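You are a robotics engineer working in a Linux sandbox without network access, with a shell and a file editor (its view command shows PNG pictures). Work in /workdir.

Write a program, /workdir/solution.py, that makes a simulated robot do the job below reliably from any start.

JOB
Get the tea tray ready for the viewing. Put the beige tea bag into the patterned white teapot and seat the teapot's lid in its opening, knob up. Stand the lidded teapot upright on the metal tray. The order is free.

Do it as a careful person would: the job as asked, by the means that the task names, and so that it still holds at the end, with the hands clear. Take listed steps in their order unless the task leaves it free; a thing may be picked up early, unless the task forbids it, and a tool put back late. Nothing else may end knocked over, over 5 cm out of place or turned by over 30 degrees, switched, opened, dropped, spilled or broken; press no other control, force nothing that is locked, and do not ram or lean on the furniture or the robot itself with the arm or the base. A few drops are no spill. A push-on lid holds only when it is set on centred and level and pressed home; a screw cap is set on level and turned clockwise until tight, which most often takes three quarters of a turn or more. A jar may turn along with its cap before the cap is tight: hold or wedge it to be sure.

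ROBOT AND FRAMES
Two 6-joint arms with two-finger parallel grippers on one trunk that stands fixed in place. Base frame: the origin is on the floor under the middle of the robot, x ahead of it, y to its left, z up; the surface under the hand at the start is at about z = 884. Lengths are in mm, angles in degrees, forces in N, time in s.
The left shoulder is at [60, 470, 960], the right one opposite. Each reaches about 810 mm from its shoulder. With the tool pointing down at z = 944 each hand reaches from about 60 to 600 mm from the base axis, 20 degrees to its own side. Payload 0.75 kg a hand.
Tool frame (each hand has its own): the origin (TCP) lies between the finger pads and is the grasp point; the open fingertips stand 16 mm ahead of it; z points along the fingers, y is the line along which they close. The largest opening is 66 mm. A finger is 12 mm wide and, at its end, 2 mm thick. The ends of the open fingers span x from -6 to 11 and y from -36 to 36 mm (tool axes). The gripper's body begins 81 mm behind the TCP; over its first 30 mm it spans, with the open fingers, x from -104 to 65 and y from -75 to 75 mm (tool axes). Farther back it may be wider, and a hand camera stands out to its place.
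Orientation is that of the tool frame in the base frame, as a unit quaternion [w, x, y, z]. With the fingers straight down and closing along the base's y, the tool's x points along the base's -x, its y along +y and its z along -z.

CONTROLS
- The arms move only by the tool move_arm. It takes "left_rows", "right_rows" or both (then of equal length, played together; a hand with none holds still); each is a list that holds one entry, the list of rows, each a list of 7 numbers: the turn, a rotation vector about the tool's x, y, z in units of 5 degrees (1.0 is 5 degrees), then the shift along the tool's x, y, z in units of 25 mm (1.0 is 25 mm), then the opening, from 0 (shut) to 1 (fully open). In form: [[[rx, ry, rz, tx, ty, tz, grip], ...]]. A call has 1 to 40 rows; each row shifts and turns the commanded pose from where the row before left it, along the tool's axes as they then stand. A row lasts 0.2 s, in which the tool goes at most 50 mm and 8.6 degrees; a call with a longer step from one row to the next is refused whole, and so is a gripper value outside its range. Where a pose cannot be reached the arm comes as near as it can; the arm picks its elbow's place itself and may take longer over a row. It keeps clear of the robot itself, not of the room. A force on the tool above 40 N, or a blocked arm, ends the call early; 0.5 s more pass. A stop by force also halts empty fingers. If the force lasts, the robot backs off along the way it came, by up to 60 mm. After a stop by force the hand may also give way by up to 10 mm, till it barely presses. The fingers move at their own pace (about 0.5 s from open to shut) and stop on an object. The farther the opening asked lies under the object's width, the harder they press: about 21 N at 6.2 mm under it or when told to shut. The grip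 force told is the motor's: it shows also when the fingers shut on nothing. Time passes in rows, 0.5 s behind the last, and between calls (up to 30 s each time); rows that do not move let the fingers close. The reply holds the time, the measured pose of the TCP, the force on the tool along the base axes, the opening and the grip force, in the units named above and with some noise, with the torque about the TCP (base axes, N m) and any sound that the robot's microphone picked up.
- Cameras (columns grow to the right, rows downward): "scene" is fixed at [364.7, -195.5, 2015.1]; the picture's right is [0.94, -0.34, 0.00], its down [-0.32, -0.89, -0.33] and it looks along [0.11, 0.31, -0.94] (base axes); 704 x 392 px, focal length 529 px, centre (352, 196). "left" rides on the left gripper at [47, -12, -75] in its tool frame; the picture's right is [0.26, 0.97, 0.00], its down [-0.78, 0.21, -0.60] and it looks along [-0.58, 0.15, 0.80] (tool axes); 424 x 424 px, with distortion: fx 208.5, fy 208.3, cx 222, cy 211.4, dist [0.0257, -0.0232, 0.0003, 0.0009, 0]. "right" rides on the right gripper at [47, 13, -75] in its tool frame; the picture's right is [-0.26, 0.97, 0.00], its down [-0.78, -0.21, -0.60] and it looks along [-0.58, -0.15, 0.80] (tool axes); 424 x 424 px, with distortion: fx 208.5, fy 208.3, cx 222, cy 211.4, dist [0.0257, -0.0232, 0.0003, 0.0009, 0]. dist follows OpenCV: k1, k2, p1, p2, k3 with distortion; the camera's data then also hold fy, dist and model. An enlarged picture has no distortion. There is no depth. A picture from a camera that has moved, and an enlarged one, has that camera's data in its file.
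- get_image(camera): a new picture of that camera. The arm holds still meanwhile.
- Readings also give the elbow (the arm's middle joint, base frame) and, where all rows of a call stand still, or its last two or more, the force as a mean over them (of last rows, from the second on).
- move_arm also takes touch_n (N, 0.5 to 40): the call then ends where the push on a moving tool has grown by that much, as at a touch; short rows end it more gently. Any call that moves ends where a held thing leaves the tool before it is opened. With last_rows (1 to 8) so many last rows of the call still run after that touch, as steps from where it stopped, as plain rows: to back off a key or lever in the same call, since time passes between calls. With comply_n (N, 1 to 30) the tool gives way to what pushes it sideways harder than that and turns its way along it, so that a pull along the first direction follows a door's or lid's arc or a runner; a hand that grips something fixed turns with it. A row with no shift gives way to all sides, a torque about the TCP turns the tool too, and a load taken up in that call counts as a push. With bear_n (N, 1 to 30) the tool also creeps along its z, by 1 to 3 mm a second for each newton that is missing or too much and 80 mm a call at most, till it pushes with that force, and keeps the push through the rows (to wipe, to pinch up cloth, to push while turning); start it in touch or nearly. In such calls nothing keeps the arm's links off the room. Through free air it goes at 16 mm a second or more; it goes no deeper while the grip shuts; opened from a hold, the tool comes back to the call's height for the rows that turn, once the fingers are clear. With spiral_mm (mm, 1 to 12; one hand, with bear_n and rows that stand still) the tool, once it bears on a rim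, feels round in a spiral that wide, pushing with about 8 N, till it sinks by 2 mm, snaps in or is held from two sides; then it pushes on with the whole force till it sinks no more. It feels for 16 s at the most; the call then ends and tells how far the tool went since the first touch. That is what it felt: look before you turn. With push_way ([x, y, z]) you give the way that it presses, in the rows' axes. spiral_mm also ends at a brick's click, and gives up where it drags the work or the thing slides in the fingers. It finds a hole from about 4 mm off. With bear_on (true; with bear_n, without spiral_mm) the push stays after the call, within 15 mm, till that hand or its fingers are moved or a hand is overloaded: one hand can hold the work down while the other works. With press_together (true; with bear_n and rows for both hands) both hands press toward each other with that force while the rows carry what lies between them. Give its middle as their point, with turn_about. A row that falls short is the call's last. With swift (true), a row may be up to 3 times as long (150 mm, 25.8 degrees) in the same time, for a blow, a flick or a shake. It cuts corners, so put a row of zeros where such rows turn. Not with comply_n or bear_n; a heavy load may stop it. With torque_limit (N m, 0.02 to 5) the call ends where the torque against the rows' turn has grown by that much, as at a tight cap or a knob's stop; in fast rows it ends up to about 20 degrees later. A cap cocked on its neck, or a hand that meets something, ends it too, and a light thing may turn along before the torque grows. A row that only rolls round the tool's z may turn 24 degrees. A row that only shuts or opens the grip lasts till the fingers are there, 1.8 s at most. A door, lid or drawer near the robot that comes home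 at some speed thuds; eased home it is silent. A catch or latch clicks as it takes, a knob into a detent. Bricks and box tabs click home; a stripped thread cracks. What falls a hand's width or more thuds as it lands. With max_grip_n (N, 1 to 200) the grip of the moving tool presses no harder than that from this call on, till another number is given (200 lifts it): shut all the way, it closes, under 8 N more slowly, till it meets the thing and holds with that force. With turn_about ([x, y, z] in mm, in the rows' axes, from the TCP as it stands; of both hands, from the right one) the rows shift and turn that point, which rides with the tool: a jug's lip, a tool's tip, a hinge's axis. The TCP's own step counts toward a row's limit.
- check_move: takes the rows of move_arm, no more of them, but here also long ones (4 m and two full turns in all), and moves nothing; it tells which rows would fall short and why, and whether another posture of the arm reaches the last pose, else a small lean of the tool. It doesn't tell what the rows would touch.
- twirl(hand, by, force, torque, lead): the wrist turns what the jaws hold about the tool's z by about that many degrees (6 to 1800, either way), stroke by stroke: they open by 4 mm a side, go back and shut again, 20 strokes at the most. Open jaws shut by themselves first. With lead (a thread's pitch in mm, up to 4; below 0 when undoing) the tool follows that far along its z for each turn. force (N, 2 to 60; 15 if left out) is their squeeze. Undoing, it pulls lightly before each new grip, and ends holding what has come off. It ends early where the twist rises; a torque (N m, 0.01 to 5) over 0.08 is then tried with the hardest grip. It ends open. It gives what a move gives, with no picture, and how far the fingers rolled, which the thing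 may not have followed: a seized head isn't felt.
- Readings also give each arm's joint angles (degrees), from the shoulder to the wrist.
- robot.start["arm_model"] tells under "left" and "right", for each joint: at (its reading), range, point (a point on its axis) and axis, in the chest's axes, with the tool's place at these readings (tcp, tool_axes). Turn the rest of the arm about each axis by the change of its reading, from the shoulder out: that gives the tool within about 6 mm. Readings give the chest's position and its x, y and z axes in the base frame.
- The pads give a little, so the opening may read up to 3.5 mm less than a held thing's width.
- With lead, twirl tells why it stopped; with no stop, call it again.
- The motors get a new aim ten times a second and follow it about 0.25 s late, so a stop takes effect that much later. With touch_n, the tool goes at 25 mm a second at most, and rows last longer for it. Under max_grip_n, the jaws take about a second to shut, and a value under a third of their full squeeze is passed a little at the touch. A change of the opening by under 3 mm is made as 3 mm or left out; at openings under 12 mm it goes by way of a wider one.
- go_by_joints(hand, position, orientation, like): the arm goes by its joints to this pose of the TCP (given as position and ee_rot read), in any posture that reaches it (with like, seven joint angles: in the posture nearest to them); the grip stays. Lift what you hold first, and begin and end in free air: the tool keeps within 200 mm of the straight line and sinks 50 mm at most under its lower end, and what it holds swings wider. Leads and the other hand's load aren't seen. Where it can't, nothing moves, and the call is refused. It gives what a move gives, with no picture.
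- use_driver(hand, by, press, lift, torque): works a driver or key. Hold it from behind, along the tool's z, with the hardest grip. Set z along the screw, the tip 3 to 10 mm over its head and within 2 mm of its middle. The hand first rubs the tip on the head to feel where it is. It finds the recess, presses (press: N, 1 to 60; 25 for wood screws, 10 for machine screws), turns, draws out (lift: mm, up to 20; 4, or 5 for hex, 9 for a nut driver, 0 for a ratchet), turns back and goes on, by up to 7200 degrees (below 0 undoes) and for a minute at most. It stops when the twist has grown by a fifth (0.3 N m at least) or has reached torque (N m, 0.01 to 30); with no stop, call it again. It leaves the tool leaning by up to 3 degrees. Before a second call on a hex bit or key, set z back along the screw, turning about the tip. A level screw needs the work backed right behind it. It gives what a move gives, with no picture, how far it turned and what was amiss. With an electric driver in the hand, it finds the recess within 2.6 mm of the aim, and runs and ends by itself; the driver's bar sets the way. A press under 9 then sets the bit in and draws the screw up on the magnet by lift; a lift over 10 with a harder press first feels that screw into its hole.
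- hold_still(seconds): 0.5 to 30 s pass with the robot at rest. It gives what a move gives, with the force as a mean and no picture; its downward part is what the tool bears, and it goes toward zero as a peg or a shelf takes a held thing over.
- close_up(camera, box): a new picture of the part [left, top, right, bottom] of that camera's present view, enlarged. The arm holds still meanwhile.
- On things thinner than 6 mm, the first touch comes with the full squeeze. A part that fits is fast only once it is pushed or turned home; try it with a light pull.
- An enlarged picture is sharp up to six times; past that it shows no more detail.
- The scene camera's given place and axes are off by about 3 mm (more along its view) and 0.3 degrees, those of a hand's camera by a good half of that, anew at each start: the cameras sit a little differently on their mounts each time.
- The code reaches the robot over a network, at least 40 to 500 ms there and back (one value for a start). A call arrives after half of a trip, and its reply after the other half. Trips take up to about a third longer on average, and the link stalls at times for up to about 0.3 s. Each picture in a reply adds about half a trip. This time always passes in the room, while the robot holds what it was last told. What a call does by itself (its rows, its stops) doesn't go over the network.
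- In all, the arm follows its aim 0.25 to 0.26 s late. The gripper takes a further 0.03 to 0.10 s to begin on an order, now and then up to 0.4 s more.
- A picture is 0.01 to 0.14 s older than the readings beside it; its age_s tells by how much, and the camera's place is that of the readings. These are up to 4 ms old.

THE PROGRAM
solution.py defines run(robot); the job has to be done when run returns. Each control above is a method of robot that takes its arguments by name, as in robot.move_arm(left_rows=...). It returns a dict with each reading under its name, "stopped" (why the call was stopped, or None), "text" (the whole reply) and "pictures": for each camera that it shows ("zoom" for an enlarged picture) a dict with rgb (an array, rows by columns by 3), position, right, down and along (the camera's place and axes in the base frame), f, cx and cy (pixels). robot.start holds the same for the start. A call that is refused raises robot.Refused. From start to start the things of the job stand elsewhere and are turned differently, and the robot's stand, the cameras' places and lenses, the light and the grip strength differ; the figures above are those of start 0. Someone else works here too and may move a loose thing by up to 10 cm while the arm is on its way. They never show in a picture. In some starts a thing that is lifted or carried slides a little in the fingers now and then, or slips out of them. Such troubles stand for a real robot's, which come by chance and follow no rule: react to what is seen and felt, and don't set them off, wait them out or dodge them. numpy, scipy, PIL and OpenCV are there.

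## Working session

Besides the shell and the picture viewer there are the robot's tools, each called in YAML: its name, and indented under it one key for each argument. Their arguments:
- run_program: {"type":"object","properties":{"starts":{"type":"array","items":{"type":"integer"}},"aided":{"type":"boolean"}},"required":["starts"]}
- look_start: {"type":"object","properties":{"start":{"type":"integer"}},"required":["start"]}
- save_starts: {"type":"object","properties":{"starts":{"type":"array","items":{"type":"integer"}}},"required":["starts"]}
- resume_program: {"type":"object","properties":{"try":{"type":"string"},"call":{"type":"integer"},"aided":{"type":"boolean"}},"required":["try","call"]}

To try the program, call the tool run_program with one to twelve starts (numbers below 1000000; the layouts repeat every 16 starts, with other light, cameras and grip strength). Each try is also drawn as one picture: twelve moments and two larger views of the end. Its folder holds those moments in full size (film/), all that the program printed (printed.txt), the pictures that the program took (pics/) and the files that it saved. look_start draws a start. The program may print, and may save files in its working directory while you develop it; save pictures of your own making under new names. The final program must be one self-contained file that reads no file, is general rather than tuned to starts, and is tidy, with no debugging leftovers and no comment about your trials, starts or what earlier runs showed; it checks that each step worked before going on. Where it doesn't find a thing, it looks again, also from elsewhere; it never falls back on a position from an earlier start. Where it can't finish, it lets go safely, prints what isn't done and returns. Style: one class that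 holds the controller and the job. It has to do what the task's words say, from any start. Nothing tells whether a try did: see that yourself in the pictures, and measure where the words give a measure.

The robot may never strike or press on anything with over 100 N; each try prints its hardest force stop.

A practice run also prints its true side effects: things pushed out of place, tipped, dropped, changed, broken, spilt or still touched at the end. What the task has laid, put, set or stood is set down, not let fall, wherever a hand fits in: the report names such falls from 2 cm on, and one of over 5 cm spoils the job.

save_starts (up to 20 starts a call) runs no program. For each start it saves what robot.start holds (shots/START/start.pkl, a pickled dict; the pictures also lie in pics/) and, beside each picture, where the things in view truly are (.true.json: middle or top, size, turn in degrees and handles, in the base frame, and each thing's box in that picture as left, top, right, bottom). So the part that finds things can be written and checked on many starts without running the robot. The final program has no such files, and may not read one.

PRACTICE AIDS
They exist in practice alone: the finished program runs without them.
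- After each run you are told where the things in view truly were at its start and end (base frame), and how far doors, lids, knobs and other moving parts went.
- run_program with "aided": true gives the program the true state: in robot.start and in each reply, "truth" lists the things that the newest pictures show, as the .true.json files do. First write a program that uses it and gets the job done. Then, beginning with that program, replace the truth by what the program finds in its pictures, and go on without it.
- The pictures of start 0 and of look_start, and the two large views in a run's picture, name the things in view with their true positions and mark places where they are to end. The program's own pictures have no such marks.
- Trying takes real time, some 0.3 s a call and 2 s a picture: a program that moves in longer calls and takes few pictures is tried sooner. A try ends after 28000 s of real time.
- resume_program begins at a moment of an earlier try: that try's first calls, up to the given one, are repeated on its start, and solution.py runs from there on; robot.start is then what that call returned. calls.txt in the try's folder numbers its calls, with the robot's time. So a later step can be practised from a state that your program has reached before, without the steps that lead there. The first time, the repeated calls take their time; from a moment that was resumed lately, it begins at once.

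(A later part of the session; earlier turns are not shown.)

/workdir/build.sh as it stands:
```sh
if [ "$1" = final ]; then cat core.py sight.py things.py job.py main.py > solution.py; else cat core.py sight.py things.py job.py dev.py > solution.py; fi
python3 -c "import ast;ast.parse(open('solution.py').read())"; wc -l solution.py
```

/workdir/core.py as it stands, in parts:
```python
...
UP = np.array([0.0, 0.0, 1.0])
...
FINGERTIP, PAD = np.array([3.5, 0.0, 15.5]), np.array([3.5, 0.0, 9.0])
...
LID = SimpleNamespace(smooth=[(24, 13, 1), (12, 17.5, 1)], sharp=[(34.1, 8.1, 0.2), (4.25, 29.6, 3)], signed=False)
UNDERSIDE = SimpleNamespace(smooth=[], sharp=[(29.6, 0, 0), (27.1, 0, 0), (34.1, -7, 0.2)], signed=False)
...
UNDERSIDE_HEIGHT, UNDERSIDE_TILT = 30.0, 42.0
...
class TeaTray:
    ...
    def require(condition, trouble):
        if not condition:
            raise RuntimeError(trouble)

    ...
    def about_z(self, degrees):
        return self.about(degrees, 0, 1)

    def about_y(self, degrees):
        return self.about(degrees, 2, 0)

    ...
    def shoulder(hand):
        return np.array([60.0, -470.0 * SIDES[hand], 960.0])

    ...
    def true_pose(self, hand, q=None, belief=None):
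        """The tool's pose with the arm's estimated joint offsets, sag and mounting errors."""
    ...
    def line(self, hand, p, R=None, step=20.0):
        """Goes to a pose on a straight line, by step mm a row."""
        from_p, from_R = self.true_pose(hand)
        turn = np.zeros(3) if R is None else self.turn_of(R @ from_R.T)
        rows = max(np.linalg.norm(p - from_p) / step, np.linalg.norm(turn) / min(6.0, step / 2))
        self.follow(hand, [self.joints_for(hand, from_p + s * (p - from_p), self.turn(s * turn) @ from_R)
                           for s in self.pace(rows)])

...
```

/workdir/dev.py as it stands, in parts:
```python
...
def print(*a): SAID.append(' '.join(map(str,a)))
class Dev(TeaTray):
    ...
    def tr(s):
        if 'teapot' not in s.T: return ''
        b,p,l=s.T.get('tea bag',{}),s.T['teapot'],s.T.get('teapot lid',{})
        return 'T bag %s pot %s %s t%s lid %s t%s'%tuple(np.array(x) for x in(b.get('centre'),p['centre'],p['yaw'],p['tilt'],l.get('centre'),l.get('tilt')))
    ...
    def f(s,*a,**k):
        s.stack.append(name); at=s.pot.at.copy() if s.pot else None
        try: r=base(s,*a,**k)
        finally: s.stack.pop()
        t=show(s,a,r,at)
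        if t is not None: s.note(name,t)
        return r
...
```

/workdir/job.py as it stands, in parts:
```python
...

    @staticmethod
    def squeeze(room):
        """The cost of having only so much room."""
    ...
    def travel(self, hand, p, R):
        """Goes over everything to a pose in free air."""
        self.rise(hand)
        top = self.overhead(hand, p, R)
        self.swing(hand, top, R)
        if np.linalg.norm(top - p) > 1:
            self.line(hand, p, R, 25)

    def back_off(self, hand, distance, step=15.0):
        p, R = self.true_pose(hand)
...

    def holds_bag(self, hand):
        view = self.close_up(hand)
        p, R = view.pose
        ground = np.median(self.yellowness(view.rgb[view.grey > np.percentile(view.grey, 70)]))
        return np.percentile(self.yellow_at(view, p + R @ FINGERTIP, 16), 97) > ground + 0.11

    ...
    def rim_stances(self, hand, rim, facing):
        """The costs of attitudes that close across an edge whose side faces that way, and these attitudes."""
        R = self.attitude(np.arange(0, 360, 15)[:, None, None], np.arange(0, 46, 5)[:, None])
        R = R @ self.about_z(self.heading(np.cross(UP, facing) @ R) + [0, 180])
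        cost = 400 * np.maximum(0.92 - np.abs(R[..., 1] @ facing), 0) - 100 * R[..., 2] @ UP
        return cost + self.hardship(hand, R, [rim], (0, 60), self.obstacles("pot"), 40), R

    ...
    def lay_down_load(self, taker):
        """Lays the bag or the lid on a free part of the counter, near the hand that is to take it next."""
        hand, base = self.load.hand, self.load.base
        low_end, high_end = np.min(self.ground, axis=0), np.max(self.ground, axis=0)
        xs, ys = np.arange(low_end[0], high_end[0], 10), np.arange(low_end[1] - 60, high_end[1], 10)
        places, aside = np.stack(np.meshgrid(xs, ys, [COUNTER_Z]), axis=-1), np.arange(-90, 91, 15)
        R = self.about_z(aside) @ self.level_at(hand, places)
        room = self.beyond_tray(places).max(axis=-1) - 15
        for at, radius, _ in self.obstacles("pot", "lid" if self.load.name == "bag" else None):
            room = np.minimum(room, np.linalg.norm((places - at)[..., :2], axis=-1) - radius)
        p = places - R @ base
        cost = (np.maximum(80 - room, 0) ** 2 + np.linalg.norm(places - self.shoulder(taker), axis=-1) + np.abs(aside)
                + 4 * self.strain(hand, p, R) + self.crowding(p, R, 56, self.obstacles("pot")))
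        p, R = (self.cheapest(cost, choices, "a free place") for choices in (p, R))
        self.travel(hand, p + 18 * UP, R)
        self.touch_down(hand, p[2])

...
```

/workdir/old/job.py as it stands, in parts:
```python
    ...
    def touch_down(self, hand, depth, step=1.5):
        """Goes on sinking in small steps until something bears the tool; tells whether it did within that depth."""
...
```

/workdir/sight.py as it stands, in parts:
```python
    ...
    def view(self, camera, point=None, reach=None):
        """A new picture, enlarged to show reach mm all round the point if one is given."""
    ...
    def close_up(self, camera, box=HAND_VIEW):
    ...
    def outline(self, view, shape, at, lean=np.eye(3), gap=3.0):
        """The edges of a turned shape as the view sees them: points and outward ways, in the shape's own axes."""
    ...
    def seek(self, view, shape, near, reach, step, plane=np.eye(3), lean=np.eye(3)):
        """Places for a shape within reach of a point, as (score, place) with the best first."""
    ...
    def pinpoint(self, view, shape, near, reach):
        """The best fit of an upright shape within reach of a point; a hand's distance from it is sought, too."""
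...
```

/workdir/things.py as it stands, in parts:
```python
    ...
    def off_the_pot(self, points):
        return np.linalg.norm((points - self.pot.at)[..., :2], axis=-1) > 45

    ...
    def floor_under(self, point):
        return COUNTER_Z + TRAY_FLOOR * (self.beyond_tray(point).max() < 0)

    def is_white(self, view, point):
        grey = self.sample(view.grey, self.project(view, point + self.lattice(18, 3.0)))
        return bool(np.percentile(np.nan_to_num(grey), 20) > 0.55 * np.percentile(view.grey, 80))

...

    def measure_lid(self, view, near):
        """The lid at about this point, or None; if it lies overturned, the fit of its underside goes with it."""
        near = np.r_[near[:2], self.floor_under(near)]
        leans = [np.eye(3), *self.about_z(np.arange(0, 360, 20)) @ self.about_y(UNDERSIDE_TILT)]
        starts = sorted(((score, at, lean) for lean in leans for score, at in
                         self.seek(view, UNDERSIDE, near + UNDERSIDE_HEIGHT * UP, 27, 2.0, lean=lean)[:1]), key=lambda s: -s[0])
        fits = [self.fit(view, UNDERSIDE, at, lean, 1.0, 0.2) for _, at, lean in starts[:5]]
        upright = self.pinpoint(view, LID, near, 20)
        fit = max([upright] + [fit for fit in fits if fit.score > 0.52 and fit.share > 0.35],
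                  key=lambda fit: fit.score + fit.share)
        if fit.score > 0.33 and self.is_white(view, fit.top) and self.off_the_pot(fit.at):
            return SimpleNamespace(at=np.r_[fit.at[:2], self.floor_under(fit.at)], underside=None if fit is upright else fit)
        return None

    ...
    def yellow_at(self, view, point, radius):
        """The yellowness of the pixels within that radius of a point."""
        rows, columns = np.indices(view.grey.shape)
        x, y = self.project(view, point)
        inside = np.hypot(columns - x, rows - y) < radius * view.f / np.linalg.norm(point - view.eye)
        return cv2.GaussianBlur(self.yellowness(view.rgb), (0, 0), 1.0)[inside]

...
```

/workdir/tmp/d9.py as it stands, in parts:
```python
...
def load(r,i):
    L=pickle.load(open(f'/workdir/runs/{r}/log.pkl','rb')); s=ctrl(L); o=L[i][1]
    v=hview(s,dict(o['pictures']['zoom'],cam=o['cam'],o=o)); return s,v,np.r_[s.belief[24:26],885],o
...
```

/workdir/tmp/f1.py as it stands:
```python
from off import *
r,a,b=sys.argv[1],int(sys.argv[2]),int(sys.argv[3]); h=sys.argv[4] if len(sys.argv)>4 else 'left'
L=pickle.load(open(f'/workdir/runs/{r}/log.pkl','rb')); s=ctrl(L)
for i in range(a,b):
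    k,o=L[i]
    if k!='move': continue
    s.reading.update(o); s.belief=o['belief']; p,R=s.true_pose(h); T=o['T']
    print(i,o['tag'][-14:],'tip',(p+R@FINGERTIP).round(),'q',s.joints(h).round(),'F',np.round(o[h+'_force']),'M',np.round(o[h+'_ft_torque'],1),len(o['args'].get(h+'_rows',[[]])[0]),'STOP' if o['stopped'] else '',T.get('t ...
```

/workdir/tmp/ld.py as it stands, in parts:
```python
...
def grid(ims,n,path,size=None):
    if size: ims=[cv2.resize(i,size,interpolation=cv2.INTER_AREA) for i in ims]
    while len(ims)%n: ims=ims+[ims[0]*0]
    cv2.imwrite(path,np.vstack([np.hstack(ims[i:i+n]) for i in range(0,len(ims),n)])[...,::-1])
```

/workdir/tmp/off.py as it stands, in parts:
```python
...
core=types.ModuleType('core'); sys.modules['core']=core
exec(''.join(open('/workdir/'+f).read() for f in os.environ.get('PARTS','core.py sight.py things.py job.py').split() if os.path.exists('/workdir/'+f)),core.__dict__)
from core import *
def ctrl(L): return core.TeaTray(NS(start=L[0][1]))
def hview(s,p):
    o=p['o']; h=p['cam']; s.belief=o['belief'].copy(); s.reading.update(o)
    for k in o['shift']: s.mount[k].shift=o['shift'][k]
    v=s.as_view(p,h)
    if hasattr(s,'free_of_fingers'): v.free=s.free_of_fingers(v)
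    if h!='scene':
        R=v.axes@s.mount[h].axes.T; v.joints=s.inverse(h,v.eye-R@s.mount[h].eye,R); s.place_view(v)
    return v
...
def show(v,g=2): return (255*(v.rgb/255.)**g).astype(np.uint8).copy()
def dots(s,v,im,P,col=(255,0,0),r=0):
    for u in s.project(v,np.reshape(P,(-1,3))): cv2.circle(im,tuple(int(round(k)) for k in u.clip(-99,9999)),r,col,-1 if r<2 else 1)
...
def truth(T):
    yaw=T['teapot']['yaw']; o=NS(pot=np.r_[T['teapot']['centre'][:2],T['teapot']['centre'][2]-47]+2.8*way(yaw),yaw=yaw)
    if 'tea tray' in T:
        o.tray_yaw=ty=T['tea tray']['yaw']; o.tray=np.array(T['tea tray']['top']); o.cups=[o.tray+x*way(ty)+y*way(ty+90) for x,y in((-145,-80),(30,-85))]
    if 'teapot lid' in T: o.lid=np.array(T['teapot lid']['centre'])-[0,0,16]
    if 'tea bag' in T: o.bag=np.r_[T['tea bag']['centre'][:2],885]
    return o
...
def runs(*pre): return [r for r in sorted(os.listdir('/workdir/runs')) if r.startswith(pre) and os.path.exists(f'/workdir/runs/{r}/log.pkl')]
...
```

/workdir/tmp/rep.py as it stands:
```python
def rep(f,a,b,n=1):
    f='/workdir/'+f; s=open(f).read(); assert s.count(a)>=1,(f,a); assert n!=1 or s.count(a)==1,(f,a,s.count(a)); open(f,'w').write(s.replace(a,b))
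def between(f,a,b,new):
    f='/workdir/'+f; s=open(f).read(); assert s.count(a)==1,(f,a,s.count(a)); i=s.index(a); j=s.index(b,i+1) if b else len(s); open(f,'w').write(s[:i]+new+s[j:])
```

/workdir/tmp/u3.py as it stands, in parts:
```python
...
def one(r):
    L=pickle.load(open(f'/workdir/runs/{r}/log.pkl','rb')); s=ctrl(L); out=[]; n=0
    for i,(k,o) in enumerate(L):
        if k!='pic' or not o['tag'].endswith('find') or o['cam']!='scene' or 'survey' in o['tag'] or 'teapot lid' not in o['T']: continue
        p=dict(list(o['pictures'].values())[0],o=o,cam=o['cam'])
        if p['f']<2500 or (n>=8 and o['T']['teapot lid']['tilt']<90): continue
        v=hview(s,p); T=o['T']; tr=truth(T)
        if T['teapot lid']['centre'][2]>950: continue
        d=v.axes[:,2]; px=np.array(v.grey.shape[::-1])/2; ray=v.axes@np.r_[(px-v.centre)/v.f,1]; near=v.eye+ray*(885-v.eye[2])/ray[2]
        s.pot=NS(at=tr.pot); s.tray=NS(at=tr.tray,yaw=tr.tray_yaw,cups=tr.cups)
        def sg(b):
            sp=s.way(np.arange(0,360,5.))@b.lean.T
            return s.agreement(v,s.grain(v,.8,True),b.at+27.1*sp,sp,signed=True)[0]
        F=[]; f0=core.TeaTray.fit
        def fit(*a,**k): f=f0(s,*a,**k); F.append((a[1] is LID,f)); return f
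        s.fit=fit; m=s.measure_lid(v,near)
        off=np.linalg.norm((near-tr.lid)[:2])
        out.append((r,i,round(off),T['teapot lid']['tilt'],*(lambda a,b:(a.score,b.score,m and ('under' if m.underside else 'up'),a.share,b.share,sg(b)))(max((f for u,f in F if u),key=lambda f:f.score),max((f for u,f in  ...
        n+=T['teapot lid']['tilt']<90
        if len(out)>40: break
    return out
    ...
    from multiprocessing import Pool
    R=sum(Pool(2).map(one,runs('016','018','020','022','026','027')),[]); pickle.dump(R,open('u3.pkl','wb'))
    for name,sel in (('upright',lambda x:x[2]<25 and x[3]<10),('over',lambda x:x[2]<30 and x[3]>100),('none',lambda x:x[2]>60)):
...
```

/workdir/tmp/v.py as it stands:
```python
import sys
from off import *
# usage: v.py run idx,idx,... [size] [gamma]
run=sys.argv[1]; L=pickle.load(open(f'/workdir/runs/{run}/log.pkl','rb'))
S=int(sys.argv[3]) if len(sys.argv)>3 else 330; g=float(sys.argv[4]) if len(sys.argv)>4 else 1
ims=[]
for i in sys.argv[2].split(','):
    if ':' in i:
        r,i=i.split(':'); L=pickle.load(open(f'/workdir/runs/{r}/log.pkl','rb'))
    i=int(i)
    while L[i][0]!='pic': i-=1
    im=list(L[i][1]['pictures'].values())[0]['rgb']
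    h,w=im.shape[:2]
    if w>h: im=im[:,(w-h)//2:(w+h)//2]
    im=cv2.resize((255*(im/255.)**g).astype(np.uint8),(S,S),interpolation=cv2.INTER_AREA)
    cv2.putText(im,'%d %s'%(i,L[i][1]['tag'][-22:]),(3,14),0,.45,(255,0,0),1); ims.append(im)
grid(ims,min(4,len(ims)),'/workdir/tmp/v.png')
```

```bash
cd /workdir/tmp; python3 f1.py 029_start2 92 122 right | cut -c1-130 | awk 'NR<16 || NR>24'; sed 's/T bag .* t[0-9]* lid/lid/' ../runs/029_start12/notes.txt | grep -v see_pot | awk -F'[# ]' '$2>93 && $2<141' | cut -c1-100
```

```text
92 turn tip [539.  73. 920.] q [ 45.  51.  45.  17.  38. 160.] F [ 7. 10. -2.] M [ 0.3 -0.3 -0.1] 1  [422.0, 154.0, 932.0]
93 turn tip [542.  70. 920.] q [ 45.  51.  45.  17.  38. 159.] F [23. 24.  1.] M [-0.1  0.3  0.1] 1  [422.0, 154.0, 932.0]
94 turn tip [542.  71. 919.] q [ 45.  51.  46.  17.  37. 159.] F [26. 25. -1.] M [-0.3  0.3  0.1] 1  [422.0, 154.0, 932.0]
95 turn tip [541.  71. 923.] q [ 45.  50.  46.  17.  37. 159.] F [ 0. -0. -8.] M [ 0.2 -0.2 -0. ] 1  [422.0, 154.0, 932.0]
96 turn tip [542.  73. 932.] q [ 45.  50.  45.  17.  38. 160.] F [-17. -17.  -4.] M [ 0.3 -0.2 -0.2] 1  [422.0, 154.0, 932.0]
97 turn tip [543.  75. 934.] q [ 45.  50.  45.  17.  37. 160.] F [7. 7. 4.] M [-0.2  0.5  0.2] 3  [422.0, 154.0, 932.0]
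98 turn tip [542.  70. 957.] q [ 45.  49.  42.  16.  42. 161.] F [-2. -1. -9.] M [ 0.3 -0.2 -0.1] 4  [422.0, 154.0, 932.0]
99 /lay_down_load tip [ 503.   25. 1083.] q [ 45.  32.  49.  14.  51. 163.] F [14. 14.  2.] M [ 0.2 -0.3 -0.1] 6  [422.0, 154.0, 9
100 /lay_down_load tip [ 432. -193. 1079.] q [ 48. -13. 122. -72.  24. 176.] F [ 9. 12.  2.] M [-0.1  0.1 -0.5] 17  [422.0, 154.0,
101 /lay_down_load tip [ 431. -193. 1079.] q [ 48. -13. 122. -71.  24. 175.] F [10. 12.  2.] M [-0.1  0.1 -0.4] 7  [422.0, 154.0, 
102 /lay_down_load tip [ 430. -192. 1078.] q [ 48. -13. 123. -72.  23. 175.] F [10. 12.  2.] M [-0.1  0.1 -0.4] 1  [422.0, 154.0, 
103 /lay_down_load tip [ 431. -194. 1077.] q [ 48. -13. 123. -71.  23. 174.] F [ 9.  8. -2.] M [ 0.1 -0.   0.4] 1  [422.0, 154.0, 
104 /lay_down_load tip [ 430. -194. 1076.] q [ 48. -13. 123. -71.  23. 175.] F [ 9. 13.  1.] M [-0.2 -0.1 -0.3] 1  [422.0, 154.0, 
105 /lay_down_load tip [ 430. -194. 1076.] q [ 48. -13. 123. -73.  23. 176.] F [9. 8. 1.] M [0.1 0.  0. ] 1  [422.0, 154.0, 932.0]
106 /lay_down_load tip [ 430. -194. 1076.] q [ 48. -13. 123. -73.  23. 176.] F [7. 8. 2.] M [ 0.1  0.1 -0. ] 1  [422.0, 154.0, 932
116 /lay_down_load tip [ 428. -196. 1068.] q [ 48. -13. 124. -73.  22. 177.] F [0. 1. 4.] M [ 0.1  0.1 -0.1] 1  [422.0, 154.0, 932
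117 /lay_down_load tip [ 427. -196. 1066.] q [ 48. -13. 124. -71.  22. 175.] F [-1. -2. -2.] M [ 0.1 -0.   0.4] 1  [422.0, 154.0, 
118  tip [ 427. -196. 1066.] q [ 48. -13. 124. -71.  22. 175.] F [-0. -3. -0.] M [0.2 0.1 0.2] 3  [422.0, 154.0, 932.0]
119  tip [ 383. -215. 1108.] q [ 52. -24. 126. -57.  29. 160.] F [10. 10.  2.] M [ 0.1 -0.1  0.4] 5  [422.0, 154.0, 932.0]
120  tip [ 382. -215. 1108.] q [ 52. -24. 126. -57.  29. 160.] F [11.  9.  3.] M [ 0.2 -0.   0.3] 3  [422.0, 154.0, 932.0]
121  tip [ 293. -475. 1158.] q [ -5. -21.  89.   4. 106.  -3.] F [ -9.   2. -12.] M [-0.2 -0.4 -0.1] 28  [422.0, 154.0, 932.0]
#100 survey pot [395.2 170.9 885 ] -142 lidded 0 (0.95/1.00 t0) tray [646  58] 72 cols 4 inset -204 
#101 measure_lid 0.05/0.19 t0
#103 measure_lid 0.16/0.23 t0
#104 measure_lid 0.13/0.28 t0
#105 measure_lid 0.33/0.34 t0
#106 measure_lid 0.15/0.19 t0
#108 measure_lid 0.32/0.24 t0
#109 measure_lid 0.15/0.29 t0
#110 measure_lid 0.12/0.17 t0
#111 measure_lid 0.11/0.13 t0
#113 measure_lid 0.16/0.18 t0
#114 measure_lid 0.13/0.26 t0
#115 measure_lid 0.22/0.20 t0
#116 measure_lid 0.17/0.16 t0
#118 measure_lid 0.27/0.24 t0
#119 measure_lid 0.16/0.24 t0
#120 measure_lid 0.08/0.21 t0
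#121 measure_lid 0.18/0.19 t0
#123 measure_lid 0.34/0.33 t0
#123 find seek_lid [464.9 276  885 ] False
#132 !! the lid's knob is not in the fingers
#139 survey pot [395.2 170.9 885 ] -142 lidded 0 (0.95/1.00 t0) tray [647  58] 72 cols 4 inset -205 
#140 measure_lid 0.10/0.26 t0
#140 find seek_lid [473.3 296.1 885 ] 
#140 TURN [473.3 296.1 914.9] 0.63/0.59 t42 h-68
```

```bash
cd /workdir/tmp; cat > u6.py <<'E'
from off import *
def one(r):
    L=pickle.load(open(f'/workdir/runs/{r}/log.pkl','rb')); s=ctrl(L); out=[]; seen=set()
    for i,(k,o) in enumerate(L):
        if k!='pic' or not o['tag'].endswith('find') or o['cam']!='scene' or 'survey' in o['tag'] or 'teapot lid' not in o['T']: continue
        p=dict(list(o['pictures'].values())[0],o=o,cam=o['cam']); T=o['T']; l=T['teapot lid']
        if p['f']<2500 or l['tilt']<90: continue
        v=hview(s,p); tr=truth(T)
        px=np.array(v.grey.shape[::-1])/2; ray=v.axes@np.r_[(px-v.centre)/v.f,1]; near=v.eye+ray*(885-v.eye[2])/ray[2]
        off=np.linalg.norm((near-tr.lid)[:2]); key=(tuple(l['centre']),round(off/6))
        if off>45 or key in seen: continue
        seen.add(key)
        s.pot=NS(at=tr.pot); s.tray=NS(at=tr.tray,yaw=tr.tray_yaw,cups=tr.cups)
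        F=[]; f0=core.TeaTray.fit
        def fit(*a,**k): f=f0(s,*a,**k); F.append((a[1] is LID,f)); return f
        s.fit=fit; m=s.measure_lid(v,near)
        b=max((f for u,f in F if not u),key=lambda f:f.score+f.share); a=max((f for u,f in F if u),key=lambda f:f.score)
        im=show(v); P,_=s.outline(v,UNDERSIDE,b.at,b.lean); dots(s,v,im,b.at+P@b.lean.T,r=1); h,w=im.shape[:2]
        out.append((r[4:],i,round(off),l['tilt'],'up %.2f/%.2f under %.2f/%.2f'%(a.score,a.share,b.score,b.share),(b.at-near).round(),m and ('under' if m.underside else 'up'),im[:,(w-h)//2:(w+h)//2]))
        if len(out)>4: break
    return out
if __name__=='__main__':
    from multiprocessing import Pool
    R=sum(Pool(2).map(one,runs('018_start10','018_start13','027_start101','028','029','03')),[])
    for x in R: print(*x[:-1])
    B=[x[-1] for x in R if x[6]!='under' or float(x[4][-4:])<.5]; grid(B[:12],6,'v.png',(300,300))
E
python3 u6.py
```

```text
start13 294 9 180 up 0.40/0.34 under 0.59/0.73 [-10.  10.  30.] under
start13 315 42 137 up 0.11/0.27 under 0.52/0.39 [-19.  36.  30.] under
start13 318 3 137 up 0.22/0.28 under 0.61/0.68 [ 4.  8. 30.] under
start13 322 6 137 up 0.19/0.24 under 0.61/0.68 [ 6.  0. 30.] under
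start101 106 34 138 up 0.51/0.24 under 0.76/0.40 [-23.   8.  30.] under
start101 125 19 137 up 0.40/0.26 under 0.75/0.45 [-9. 19. 30.] under
start101 140 20 138 up 0.42/0.27 under 0.78/0.74 [-13.  16.  30.] under
start101 163 20 138 up 0.41/0.27 under 0.76/0.36 [-13.  11.  30.] under
start101 183 11 137 up 0.41/0.24 under 0.76/0.42 [-0. 17. 30.] under
start101 73 4 137 up 0.51/0.32 under 0.78/0.68 [13. -6. 34.] under
start2 90 15 138 up 0.42/0.21 under 0.86/0.77 [ 1.  1. 30.] under
start4 69 16 138 up 0.30/0.24 under 0.77/0.54 [-15.  13.  30.] under
start10 93 9 138 up 0.28/0.29 under 0.76/0.64 [ 7.  3. 30.] under
start101 137 38 138 up 0.42/0.21 under 0.74/0.40 [-34.  10.  30.] under
start12 105 15 138 up 0.33/0.33 under 0.48/0.43 [ 6.  6. 30.] None
start12 123 6 138 up 0.33/0.32 under 0.51/0.38 [  6. -13.  30.] up
start12 197 8 138 up 0.31/0.24 under 0.81/0.72 [14. -4. 30.] under
start13 98 21 138 up 0.20/0.31 under 0.60/0.46 [-12.  -7.  30.] under
start2 87 12 138 up 0.46/0.27 under 0.84/0.83 [ 0.  2. 30.] under
start9 99 14 180 up 0.50/0.27 under 0.81/0.85 [-3. -6. 30.] under
start9 116 28 138 up 0.54/0.30 under 0.75/0.46 [-10. -35.  29.] under
```

View /workdir/tmp/v.png

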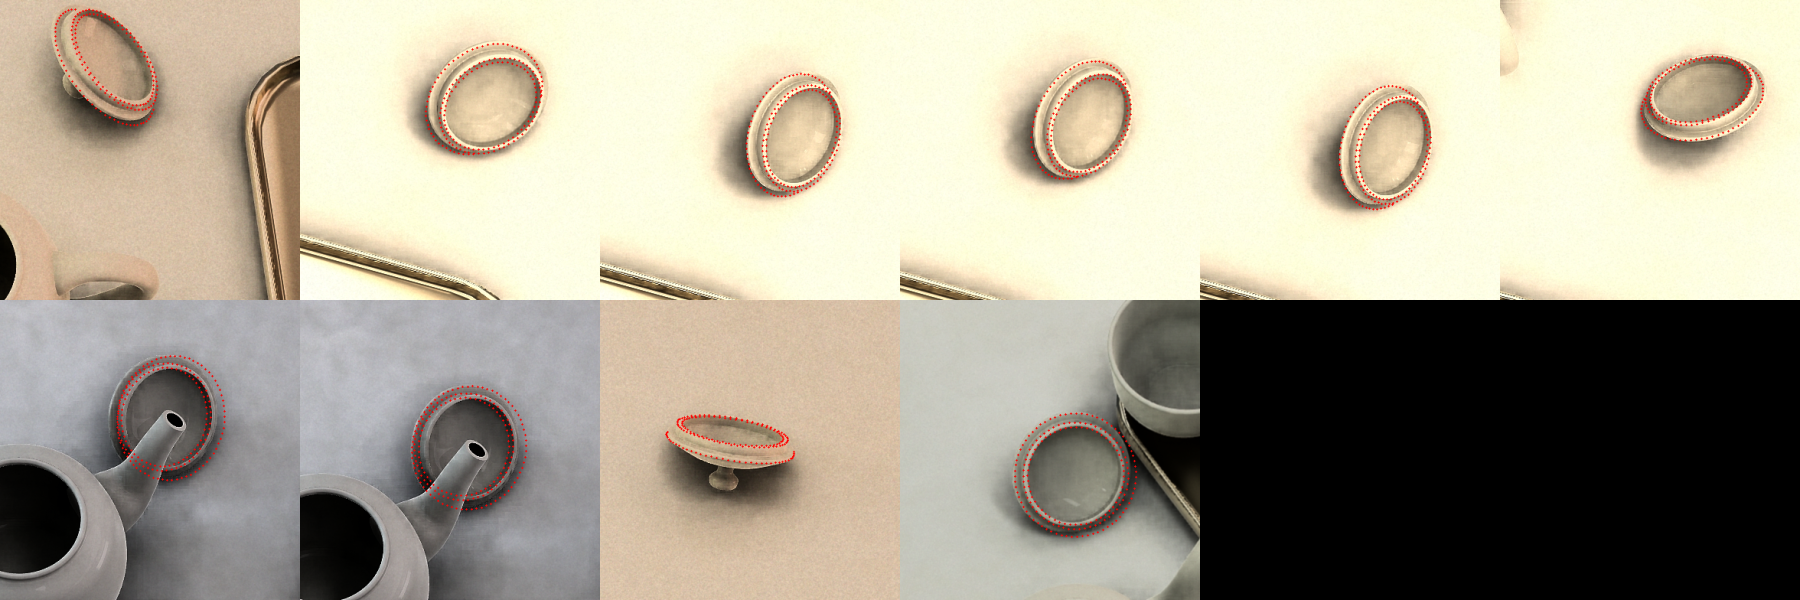

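```bash
cd /workdir/tmp; python3 - <<'E'
from rep import *
between('things.py','''    def measure_lid(self''','''    @staticmethod
    def yellowness''','''    def fit_underside(self, view, near):
        leans = [np.eye(3), *self.about_z(np.arange(0, 360, 10)) @ self.about_y(UNDERSIDE_TILT)]
        starts = [(score, at, lean) for lean in leans
                  for score, at in self.seek(view, UNDERSIDE, near + UNDERSIDE_HEIGHT * UP, 30, 1.0, lean=lean)[:1]]
        return [self.fit(view, UNDERSIDE, at, lean, 1.0, 0.2, (3, 2, 2))
                for _, at, lean in sorted(starts, key=lambda start: -start[0])[:4]]

    def measure_lid(self, view, near):
        """The lid at about this point, or None; if it lies overturned, the fit of its underside goes with it."""
        near = np.r_[near[:2], self.floor_under(near)]
        upright = self.pinpoint(view, LID, near, 20)
        others = self.fit_underside(view, near) if upright.score + upright.share < 1.2 else []
        fit = max([upright] + [fit for fit in others if fit.score > 0.5 and fit.share > 0.42],
                  key=lambda fit: fit.score + fit.share)
        if fit.score > 0.33 and self.is_white(view, fit.top) and self.off_the_pot(fit.at):
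            return SimpleNamespace(at=np.r_[fit.at[:2], self.floor_under(fit.at)], underside=None if fit is upright else fit)
        return None

''')
rep('job.py','''        if np.linalg.norm(top - p) > 1:
            self.line(hand, p, R, 25)
''','''        if np.linalg.norm(top - p) > 1:
            self.line(hand, p, R, 25)
        self.require(np.linalg.norm(self.true_pose(hand)[0] - p) < 35, f"the {hand} arm falls short of its aim")
''')
rep('job.py','''np.arange(-90, 91, 15)
        R = self.about_z(aside)''','''np.arange(-60, 61, 15)
        R = self.about_z(aside)''')
rep('job.py','''        cost = (np.maximum(80 - room, 0) ** 2 + np.linalg.norm(places - self.shoulder(taker), axis=-1) + np.abs(aside)
''','''        far = np.linalg.norm(places - self.shoulder(taker), axis=-1)
        cost = (np.maximum(80 - room, 0) ** 2 + np.abs(far - 430) + 2.5 * np.abs(aside)
''')
rep('job.py','''        self.travel(hand, p + 18 * UP, R)
        self.touch_down(hand, p[2])''','''        self.travel(hand, p + 20 * UP, R)
        self.touch_down(hand, p[2], 4)''')
rep('job.py','''        cost = 400 * np.maximum(0.92 - np.abs(R[..., 1] @ facing), 0) - 100 * R[..., 2] @ UP
''','''        cost = 400 * np.maximum(0.92 - np.abs(R[..., 1] @ facing), 0) + 100 * (1 + R[..., 2, 2])
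''')
E
python3 u6.py | awk '{print $1,$2,$6,$8,$NF}' | column -c 160; sed -i "s/runs('016','018','020','022','026','027')/runs('016','018','020','022','026','027','029')/; s/max((f for u,f in F if not u),key=lambda f:f.score)/max([f for u,f in F if not u] or [NS(score=0,share=0,at=near,lean=np.eye(3))],key=lambda f:f.score+f.share)/" u3.py; time python3 u3.py; python3 - <<'E'
import pickle,glob,numpy as np
E=[e for f in glob.glob('/workdir/runs/02[6-9]*/errs.pkl') for e in pickle.load(open(f,'rb'))]
d=np.array([np.linalg.norm(e[1]) for e in E]); print(len(d),np.percentile(d,[50,90,99,99.9,100]).round(1),[(E[i][0],d[i].round(),round(E[i][2])) for i in np.argsort(-d)[:8]])
E
```

```text
upright 80 Counter({'up': 80})
  up [0.37 0.52 0.77 0.88 0.95] under [0.   0.   0.   0.34 0.64]
  shares [0.21 0.53 0.77 0.89 0.9 ] [0.   0.   0.   0.24 0.34] [-0.44 -0.21 -0.02  0.27  0.34]
over 25 Counter({'under': 21, None: 3, 'up': 1})
  up [0.19 0.2  0.33 0.48 0.6 ] under [0.46 0.49 0.75 0.83 0.84]
  shares [0.24 0.24 0.27 0.31 0.34] [0.34 0.4  0.68 0.79 0.85] [-0.49 -0.15  0.78  0.94  0.95]
    ('029_start12', 105, 15, 138) 0.33 0.48 None [ 0.33  0.4  -0.37]
    ('029_start12', 108, 11, 138) 0.30 0.46 None [ 0.24  0.37 -0.41]
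    ('029_start12', 118, 11, 138) 0.26 0.48 None [0.24 0.39 0.19]
    ('029_start12', 123, 6, 138) 0.33 0.49 up [0.32 0.34 0.48]
none 240 Counter({None: 240})
  up [-0.04  0.03  0.14  0.22  0.73] under [0.01 0.07 0.23 0.39 0.52]
  shares [0.   0.08 0.19 0.28 0.47] [0.01 0.12 0.25 0.31 0.37] [-0.42 -0.25  0.06  0.39  0.68]
2552 [  2.1   5.1  11.4  19.5 124.6] [('lay_down_load', np.float64(125.0), 122), ('', np.float64(27.0), 111), ('', np.float64(20.0), 126), ('pick_up_lid', np.float64(19.0), 114), ('pick_up_lid', np.float64(16.0), 114), ('', np.float64(16.0), 69), ('pick_up_lid', np.float64(16.0), 18), ('pick_up_lid', np.float64(15.0), 110)]bash: column: command not found

real	4m6.823s
user	7m46.124s
sys	0m6.268s
```

```bash
cd /workdir/tmp; python3 - <<'E'
from rep import *
rep('job.py','view.rgb[view.grey > np.percentile(view.grey, 70)]','view.rgb[view.grey >= np.percentile(view.grey, 70)]')
E
cat > b7.py <<'E'
from off import *
R=[]
for r in runs('020','022','026','027'):
    L=pickle.load(open(f'/workdir/runs/{r}/log.pkl','rb')); s=ctrl(L)
    for i,(k,o) in enumerate(L):
        if k!='pic' or not o['tag'].endswith('holds_bag'): continue
        v=hview(s,dict(list(o['pictures'].values())[0],o=o,cam=o['cam'])); p,Rr=v.pose
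        g=np.median(s.yellowness(v.rgb[v.grey>=np.percentile(v.grey,70)]))
        b=o['T']['tea bag']['centre']
        R.append((round(float(np.percentile(s.yellow_at(v,p+Rr@FINGERTIP,16),97)-g),2),r,i,round(np.linalg.norm(b-p-Rr@FINGERTIP)),round(float(np.mean(v.grey>=254)),2)))
for x in sorted(R)[:14]: print(x)
print(len(R))
E
python3 b7.py
```

```text
(0.12, '027_start105', 62, 16, 0.0)
(0.14, '022_start0', 61, 8, 0.15)
(0.14, '027_start105', 69, 10, 0.23)
(0.16, '027_start108', 92, 11, 0.0)
(0.18, '022_start0', 54, 7, 0.13)
(0.18, '027_start108', 85, 18, 0.0)
(0.18, '027_start110', 63, 15, 0.0)
(0.2, '022_start14', 60, 10, 0.0)
(0.2, '027_start109', 67, 13, 0.0)
(0.21, '026_start4', 70, 16, 0.0)
(0.21, '026_start6', 133, 11, 0.03)
(0.21, '027_start107', 47, 10, 0.07)
(0.21, '027_start107', 54, 17, 0.0)
(0.21, '027_start110', 70, 17, 0.0)
72
```

```bash
cd /workdir/tmp; python3 v.py 027_start105 62,69,022_start0:61,027_start108:92 330; grep -h pick_up_bag ../runs/02[2-7]*/notes.txt | awk '{print $4}' | sort | uniq -c | awk '{printf "%s:%s ",$2,$1}'
```

```text
w0.0:1 w0.3:1 w0.5:1 w0.6:3 w0.7:2 w0.8:2 w1.0:1 w1.2:2 w1.7:2 w1.9:1 w2.2:1 w2.4:2 w2.7:1 w3.0:1 w3.1:1 w3.4:2 w3.5:1 w4.0:1 
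```

View /workdir/tmp/v.png

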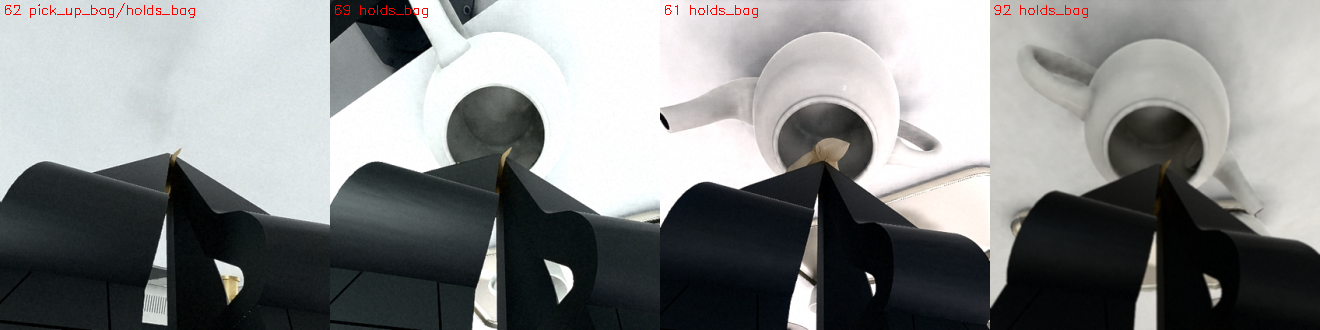

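```bash
cd /workdir/tmp; python3 - <<'E'
from rep import *
rep('job.py','''    def holds_bag(self, hand):
        view = self.close_up(hand)
''','''    def holds_bag(self, hand):
        if 1.2 < self.reading[hand + "_grip_width"] < 15:
            return True
        view = self.close_up(hand)
''')
E
cd ..; sh build.sh
```

```text
1482 solution.py
```

run_program:
  starts: [112,113,114,115,116,117,118,119,120,121,122,123]
  aided: true

```text
start 112: the program ran to its end; ended at 317 s after 182 calls; force stops 0; side effects: none; picture: runs/030_start112/film.png
truly, at the start (base frame, mm): tea bag middle [450.0, -20.0, 890.0]; teapot middle [440.0, 143.0, 932.0], turned 51.0 degrees; teapot lid middle [464.0, 381.0, 901.0], turned -86.0 degrees; tea tray top [707.0, 120.0, 889.0], turned 90.0 degrees
truly, at the end (base frame, mm): tea bag middle [656.0, 119.0, 903.0]; teapot middle [670.0, 111.0, 936.0], turned 130.0 degrees; teapot lid middle [667.0, 115.0, 992.0], turned -36.0 degrees; tea tray top [707.0, 120.0, 889.0], turned 90.0 degrees
truly, parts that move: top island drawer slides from 0 (shut) to 424 (open) mm: 0 at the start, 0 to 0 on the way, 0 at the end; dishwasher door turns from 0 (shut) to 88 (open) degrees: -0 at the start, -0 to -0 on the way, -0 at the end; middle island drawer slides from 0 (shut) to 424 (open) mm: 0 at the start, 0 to 0 on the way, 0 at the end
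Done: th 0 troubles

start 113: the program ran to its end; ended at 351 s after 258 calls; force stops 0; side effects: none; picture: runs/030_start113/film.png
truly, at the start (base frame, mm): tea bag middle [400.0, -220.0, 890.0]; teapot middle [381.0, 41.0, 932.0], turned -79.0 degrees; teapot lid middle [439.0, 389.0, 901.0], turned 100.0 degrees; tea tray top [652.0, 83.0, 889.0], turned 79.0 degrees
truly, at the end (base frame, mm): teapot middle [593.0, -8.0, 936.0], turned -118.0 degrees; teapot lid middle [592.0, -11.0, 992.0], turned 17.0 degrees; tea tray top [652.0, 83.0, 889.0], turned 79.0 degrees
truly, parts that move: top island drawer slides from 0 (shut) to 424 (open) mm: 0 at the start, 0 to 0 on the way, 0 at the end; dishwasher door turns from 0 (shut) to 88 (open) degrees: -0 at the start, -0 to -0 on the way, -0 at the end
Done: th 2 troubles

start 114: the program ran to its end; ended at 891 s after 973 calls; force stops 0; side effects: none; picture: runs/030_start114/film.png
truly, at the start (base frame, mm): tea bag middle [450.0, -170.0, 890.0]; teapot middle [434.0, 64.0, 932.0], turned 72.0 degrees; teapot lid middle [419.0, 431.0, 901.0], turned -39.0 degrees; tea tray top [689.0, 216.0, 889.0], turned -92.0 degrees; teacup middle [603.0, 177.0, 920.0], turned -92.0 degrees; teacup middle [613.0, 352.0, 920.0], turned -92.0 degrees
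truly, at the end (base frame, mm): tea bag middle [729.0, 347.0, 904.0]; teapot middle [737.0, 333.0, 936.0], turned 121.0 degrees; tea tray top [689.0, 216.0, 889.0], turned -92.0 degrees
truly, parts that move: top island drawer slides from 0 (shut) to 424 (open) mm: 0 at the start, 0 to 0 on the way, 0 at the end; dishwasher program dial turns from 0 (shut) to 240 (open) degrees: 0 at the start, 0 to 0 on the way, 0 at the end; dishwasher door turns from 0 (shut) to 88 (open) degrees: -0 at the start, -0 to -0 on the way, -0 at the end
Not done 12 troubles

start 115: the program ran to its end; ended at 387 s after 290 calls; force stops 0; side effects: none; picture: runs/030_start115/film.png
truly, at the start (base frame, mm): tea bag middle [400.0, -120.0, 890.0]; teapot middle [397.0, 12.0, 932.0], turned -175.0 degrees; teapot lid middle [311.0, 235.0, 901.0], turned 136.0 degrees; tea tray top [666.0, 75.0, 889.0], turned -94.0 degrees; teacup middle [578.0, 40.0, 920.0], turned -95.0 degrees; teacup middle [596.0, 213.0, 920.0], turned -94.0 degrees
truly, at the end (base frame, mm): tea bag middle [679.0, -16.0, 904.0]; teapot middle [675.0, -32.0, 936.0], turned -145.0 degrees; teapot lid middle [671.0, -33.0, 992.0], turned 147.0 degrees; tea tray top [666.0, 75.0, 889.0], turned -94.0 degrees
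truly, parts that move: dishwasher door turns from 0 (shut) to 88 (open) degrees: -0 at the start, -0 to -0 on the way, -0 at the end; top island drawer slides from 0 (shut) to 424 (open) mm: 0 at the start, 0 to 0 on the way, 0 at the end; tap lever turns from 0 (shut) to 50 (open) degrees: 0 at the start, 0 to 0 on the way, 0 at the end
Done: th 3 troubles

start 116: the program ran to its end; ended at 328 s after 179 calls; force stops 0; side effects: none; picture: runs/030_start116/film.png
truly, at the start (base frame, mm): tea bag middle [400.0, 30.0, 890.0]; teapot middle [385.0, 194.0, 932.0], turned -169.0 degrees; teapot lid middle [364.0, 352.0, 901.0], turned 140.0 degrees; tea tray top [652.0, 216.0, 889.0], turned -90.0 degrees; teacup middle [572.0, 349.0, 920.0], turned -90.0 degrees; teacup middle [567.0, 174.0, 920.0], turned -90.0 degrees
truly, at the end (base frame, mm): tea bag middle [691.0, 124.0, 903.0]; teapot middle [700.0, 139.0, 936.0], turned 111.0 degrees; teapot lid middle [696.0, 142.0, 992.0], turned 42.0 degrees; tea tray top [652.0, 216.0, 889.0], turned -90.0 degrees
truly, parts that move: top island drawer slides from 0 (shut) to 424 (open) mm: 0 at the start, 0 to 0 on the way, 0 at the end; dishwasher door turns from 0 (shut) to 88 (open) degrees: -0 at the start, -0 to -0 on the way, -0 at the end; tap lever turns from 0 (shut) to 50 (open) degrees: 0 at the start, 0 to 0 on the way, 0 at the end
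Done: th 0 troubles

start 117: the program ran to its end; ended at 263 s after 192 calls; force stops 0; side effects: none; picture: runs/030_start117/film.png
truly, at the start (base frame, mm): tea bag middle [400.0, -120.0, 890.0]; teapot middle [368.0, 64.0, 932.0], turned 50.0 degrees; teapot lid middle [453.0, 276.0, 901.0], turned 111.0 degrees; tea tray top [659.0, 178.0, 889.0], turned 98.0 degrees
truly, at the end (base frame, mm): tea bag middle [615.0, 150.0, 904.0]; teapot middle [625.0, 139.0, 936.0], turned 110.0 degrees; teapot lid middle [623.0, 143.0, 992.0], turned 140.0 degrees; tea tray top [659.0, 178.0, 889.0], turned 98.0 degrees
truly, parts that move: top island drawer slides from 0 (shut) to 424 (open) mm: 0 at the start, 0 to 0 on the way, 0 at the end; dishwasher door turns from 0 (shut) to 88 (open) degrees: -0 at the start, -0 to -0 on the way, -0 at the end; middle island drawer slides from 0 (shut) to 424 (open) mm: 0 at the start, 0 to 0 on the way, 0 at the end
Done: th 1 troubles

start 118: the program ran to its end; ended at 342 s after 239 calls; force stops 0; side effects: none; picture: runs/030_start118/film.png
truly, at the start (base frame, mm): tea bag middle [400.0, -120.0, 890.0]; teapot middle [334.0, 170.0, 932.0], turned -106.0 degrees; teapot lid middle [383.0, 465.0, 901.0], turned 120.0 degrees; tea tray top [673.0, 122.0, 889.0], turned 98.0 degrees
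truly, at the end (base frame, mm): teapot middle [638.0, 7.0, 936.0], turned -136.0 degrees; teapot lid middle [638.0, 5.0, 992.0], turned 57.0 degrees; tea tray top [673.0, 122.0, 889.0], turned 98.0 degrees
truly, parts that move: top island drawer slides from 0 (shut) to 424 (open) mm: 0 at the start, 0 to 0 on the way, 0 at the end; dishwasher door turns from 0 (shut) to 88 (open) degrees: -0 at the start, -0 to -0 on the way, -0 at the end; tap lever turns from 0 (shut) to 50 (open) degrees: 0 at the start, 0 to 0 on the way, 0 at the end
Done: th 2 troubles

start 119: the program ran to its end; ended at 237 s after 182 calls; force stops 0; side effects: none; picture: runs/030_start119/film.png
truly, at the start (base frame, mm): tea bag middle [400.0, -220.0, 890.0]; teapot middle [318.0, -43.0, 932.0], turned 77.0 degrees; teapot lid middle [356.0, 352.0, 901.0], turned -24.0 degrees; tea tray top [664.0, -76.0, 889.0], turned -71.0 degrees; teacup middle [544.0, 23.0, 920.0], turned -71.0 degrees; teacup middle [598.0, -144.0, 920.0], turned -72.0 degrees
truly, at the end (base frame, mm): tea bag middle [675.0, 22.0, 903.0]; teapot middle [676.0, 13.0, 936.0], turned 127.0 degrees; teapot lid middle [673.0, 15.0, 992.0], turned -17.0 degrees; tea tray top [664.0, -76.0, 889.0], turned -71.0 degrees
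truly, parts that move: top island drawer slides from 0 (shut) to 424 (open) mm: 0 at the start, 0 to 0 on the way, 0 at the end; dishwasher door turns from 0 (shut) to 88 (open) degrees: -0 at the start, -0 to -0 on the way, -0 at the end
Done: th 0 troubles

start 120: the program ran to its end; ended at 307 s after 188 calls; force stops 0; side effects: none; picture: runs/030_start120/film.png
truly, at the start (base frame, mm): tea bag middle [350.0, -20.0, 890.0]; teapot middle [328.0, 147.0, 932.0], turned 90.0 degrees; teapot lid middle [309.0, 354.0, 901.0], turned -166.0 degrees; tea tray top [562.0, 139.0, 889.0], turned -74.0 degrees; teacup middle [449.0, 246.0, 920.0], turned -74.0 degrees; teacup middle [492.0, 76.0, 920.0], turned -74.0 degrees; tea tray middle [562.0, 139.0, 893.0], turned -74.0 degrees
truly, at the end (base frame, mm): tea bag middle [582.0, 217.0, 902.0]; teapot middle [585.0, 207.0, 936.0], turned 94.0 degrees; teapot lid middle [586.0, 210.0, 992.0], turned 170.0 degrees; tea tray top [562.0, 139.0, 889.0], turned -74.0 degrees
truly, parts that move: top island drawer slides from 0 (shut) to 424 (open) mm: 0 at the start, 0 to 0 on the way, 0 at the end; dishwasher door turns from 0 (shut) to 88 (open) degrees: -0 at the start, -0 to -0 on the way, -0 at the end
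Done: th 0 troubles

start 121: the program ran to its end; ended at 132 s after 98 calls; force stops 0; side effects: none; picture: runs/030_start121/film.png
truly, at the start (base frame, mm): tea bag middle [400.0, -70.0, 890.0]; teapot middle [328.0, 227.0, 932.0], turned -178.0 degrees; teapot lid middle [311.0, 465.0, 901.0], turned -163.0 degrees; tea tray top [626.0, 199.0, 889.0], turned -96.0 degrees; teacup middle [561.0, 340.0, 920.0], turned -96.0 degrees; teacup middle [537.0, 167.0, 920.0], turned -97.0 degrees; tea tray middle [626.0, 199.0, 893.0], turned -96.0 degrees
truly, at the end (base frame, mm): tea bag middle [400.0, -70.0, 890.0]; teapot middle [388.0, 306.0, 932.0], turned -170.0 degrees; teapot lid middle [311.0, 465.0, 901.0], turned -163.0 degrees; tea tray top [626.0, 199.0, 889.0], turned -96.0 degrees
truly, parts that move: top island drawer slides from 0 (shut) to 424 (open) mm: 0 at the start, 0 to 0 on the way, 0 at the end
Not done 16 troubles

start 122: the program ran to its end; ended at 243 s after 177 calls; force stops 0; side effects: none; picture: runs/030_start122/film.png
truly, at the start (base frame, mm): tea bag middle [350.0, -70.0, 890.0]; teapot middle [292.0, 191.0, 932.0], turned -109.0 degrees; teapot lid middle [425.0, 526.0, 901.0], turned 168.0 degrees; tea tray top [562.0, 196.0, 889.0], turned 90.0 degrees
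truly, at the end (base frame, mm): teapot middle [521.0, 101.0, 936.0], turned -120.0 degrees; teapot lid middle [518.0, 98.0, 992.0], turned 98.0 degrees
truly, parts that move: top island drawer slides from 0 (shut) to 424 (open) mm: 0 at the start, 0 to 0 on the way, 0 at the end
Done: th 0 troubles

start 123: the program ran to its end; ended at 270 s after 200 calls; force stops 0; side effects: none; picture: runs/030_start123/film.png
truly, at the start (base frame, mm): tea bag middle [350.0, -20.0, 890.0]; teapot middle [335.0, 306.0, 932.0], turned -73.0 degrees; teapot lid middle [311.0, 542.0, 901.0], turned -29.0 degrees; tea tray top [627.0, 267.0, 889.0], turned -75.0 degrees; teacup middle [516.0, 376.0, 920.0], turned -75.0 degrees; teacup middle [556.0, 205.0, 920.0], turned -75.0 degrees; top island drawer middle [436.0, 450.0, 743.0], slid to 0.0 (shut 0.0, open 424.0); tea tray middle [627.0, 267.0, 893.0], turned -75.0 degrees
truly, at the end (base frame, mm): teapot middle [652.0, 341.0, 936.0], turned 110.0 degrees; teapot lid middle [653.0, 345.0, 992.0], turned 108.0 degrees; tea tray top [627.0, 267.0, 889.0], turned -75.0 degrees
truly, parts that move: top island drawer slides from 0 (shut) to 424 (open) mm: 0 at the start, 0 to 0 on the way, 0 at the end; dishwasher door turns from 0 (shut) to 88 (open) degrees: -0 at the start, -0 to -0 on the way, -0 at the end
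Done: th 0 troubles
```

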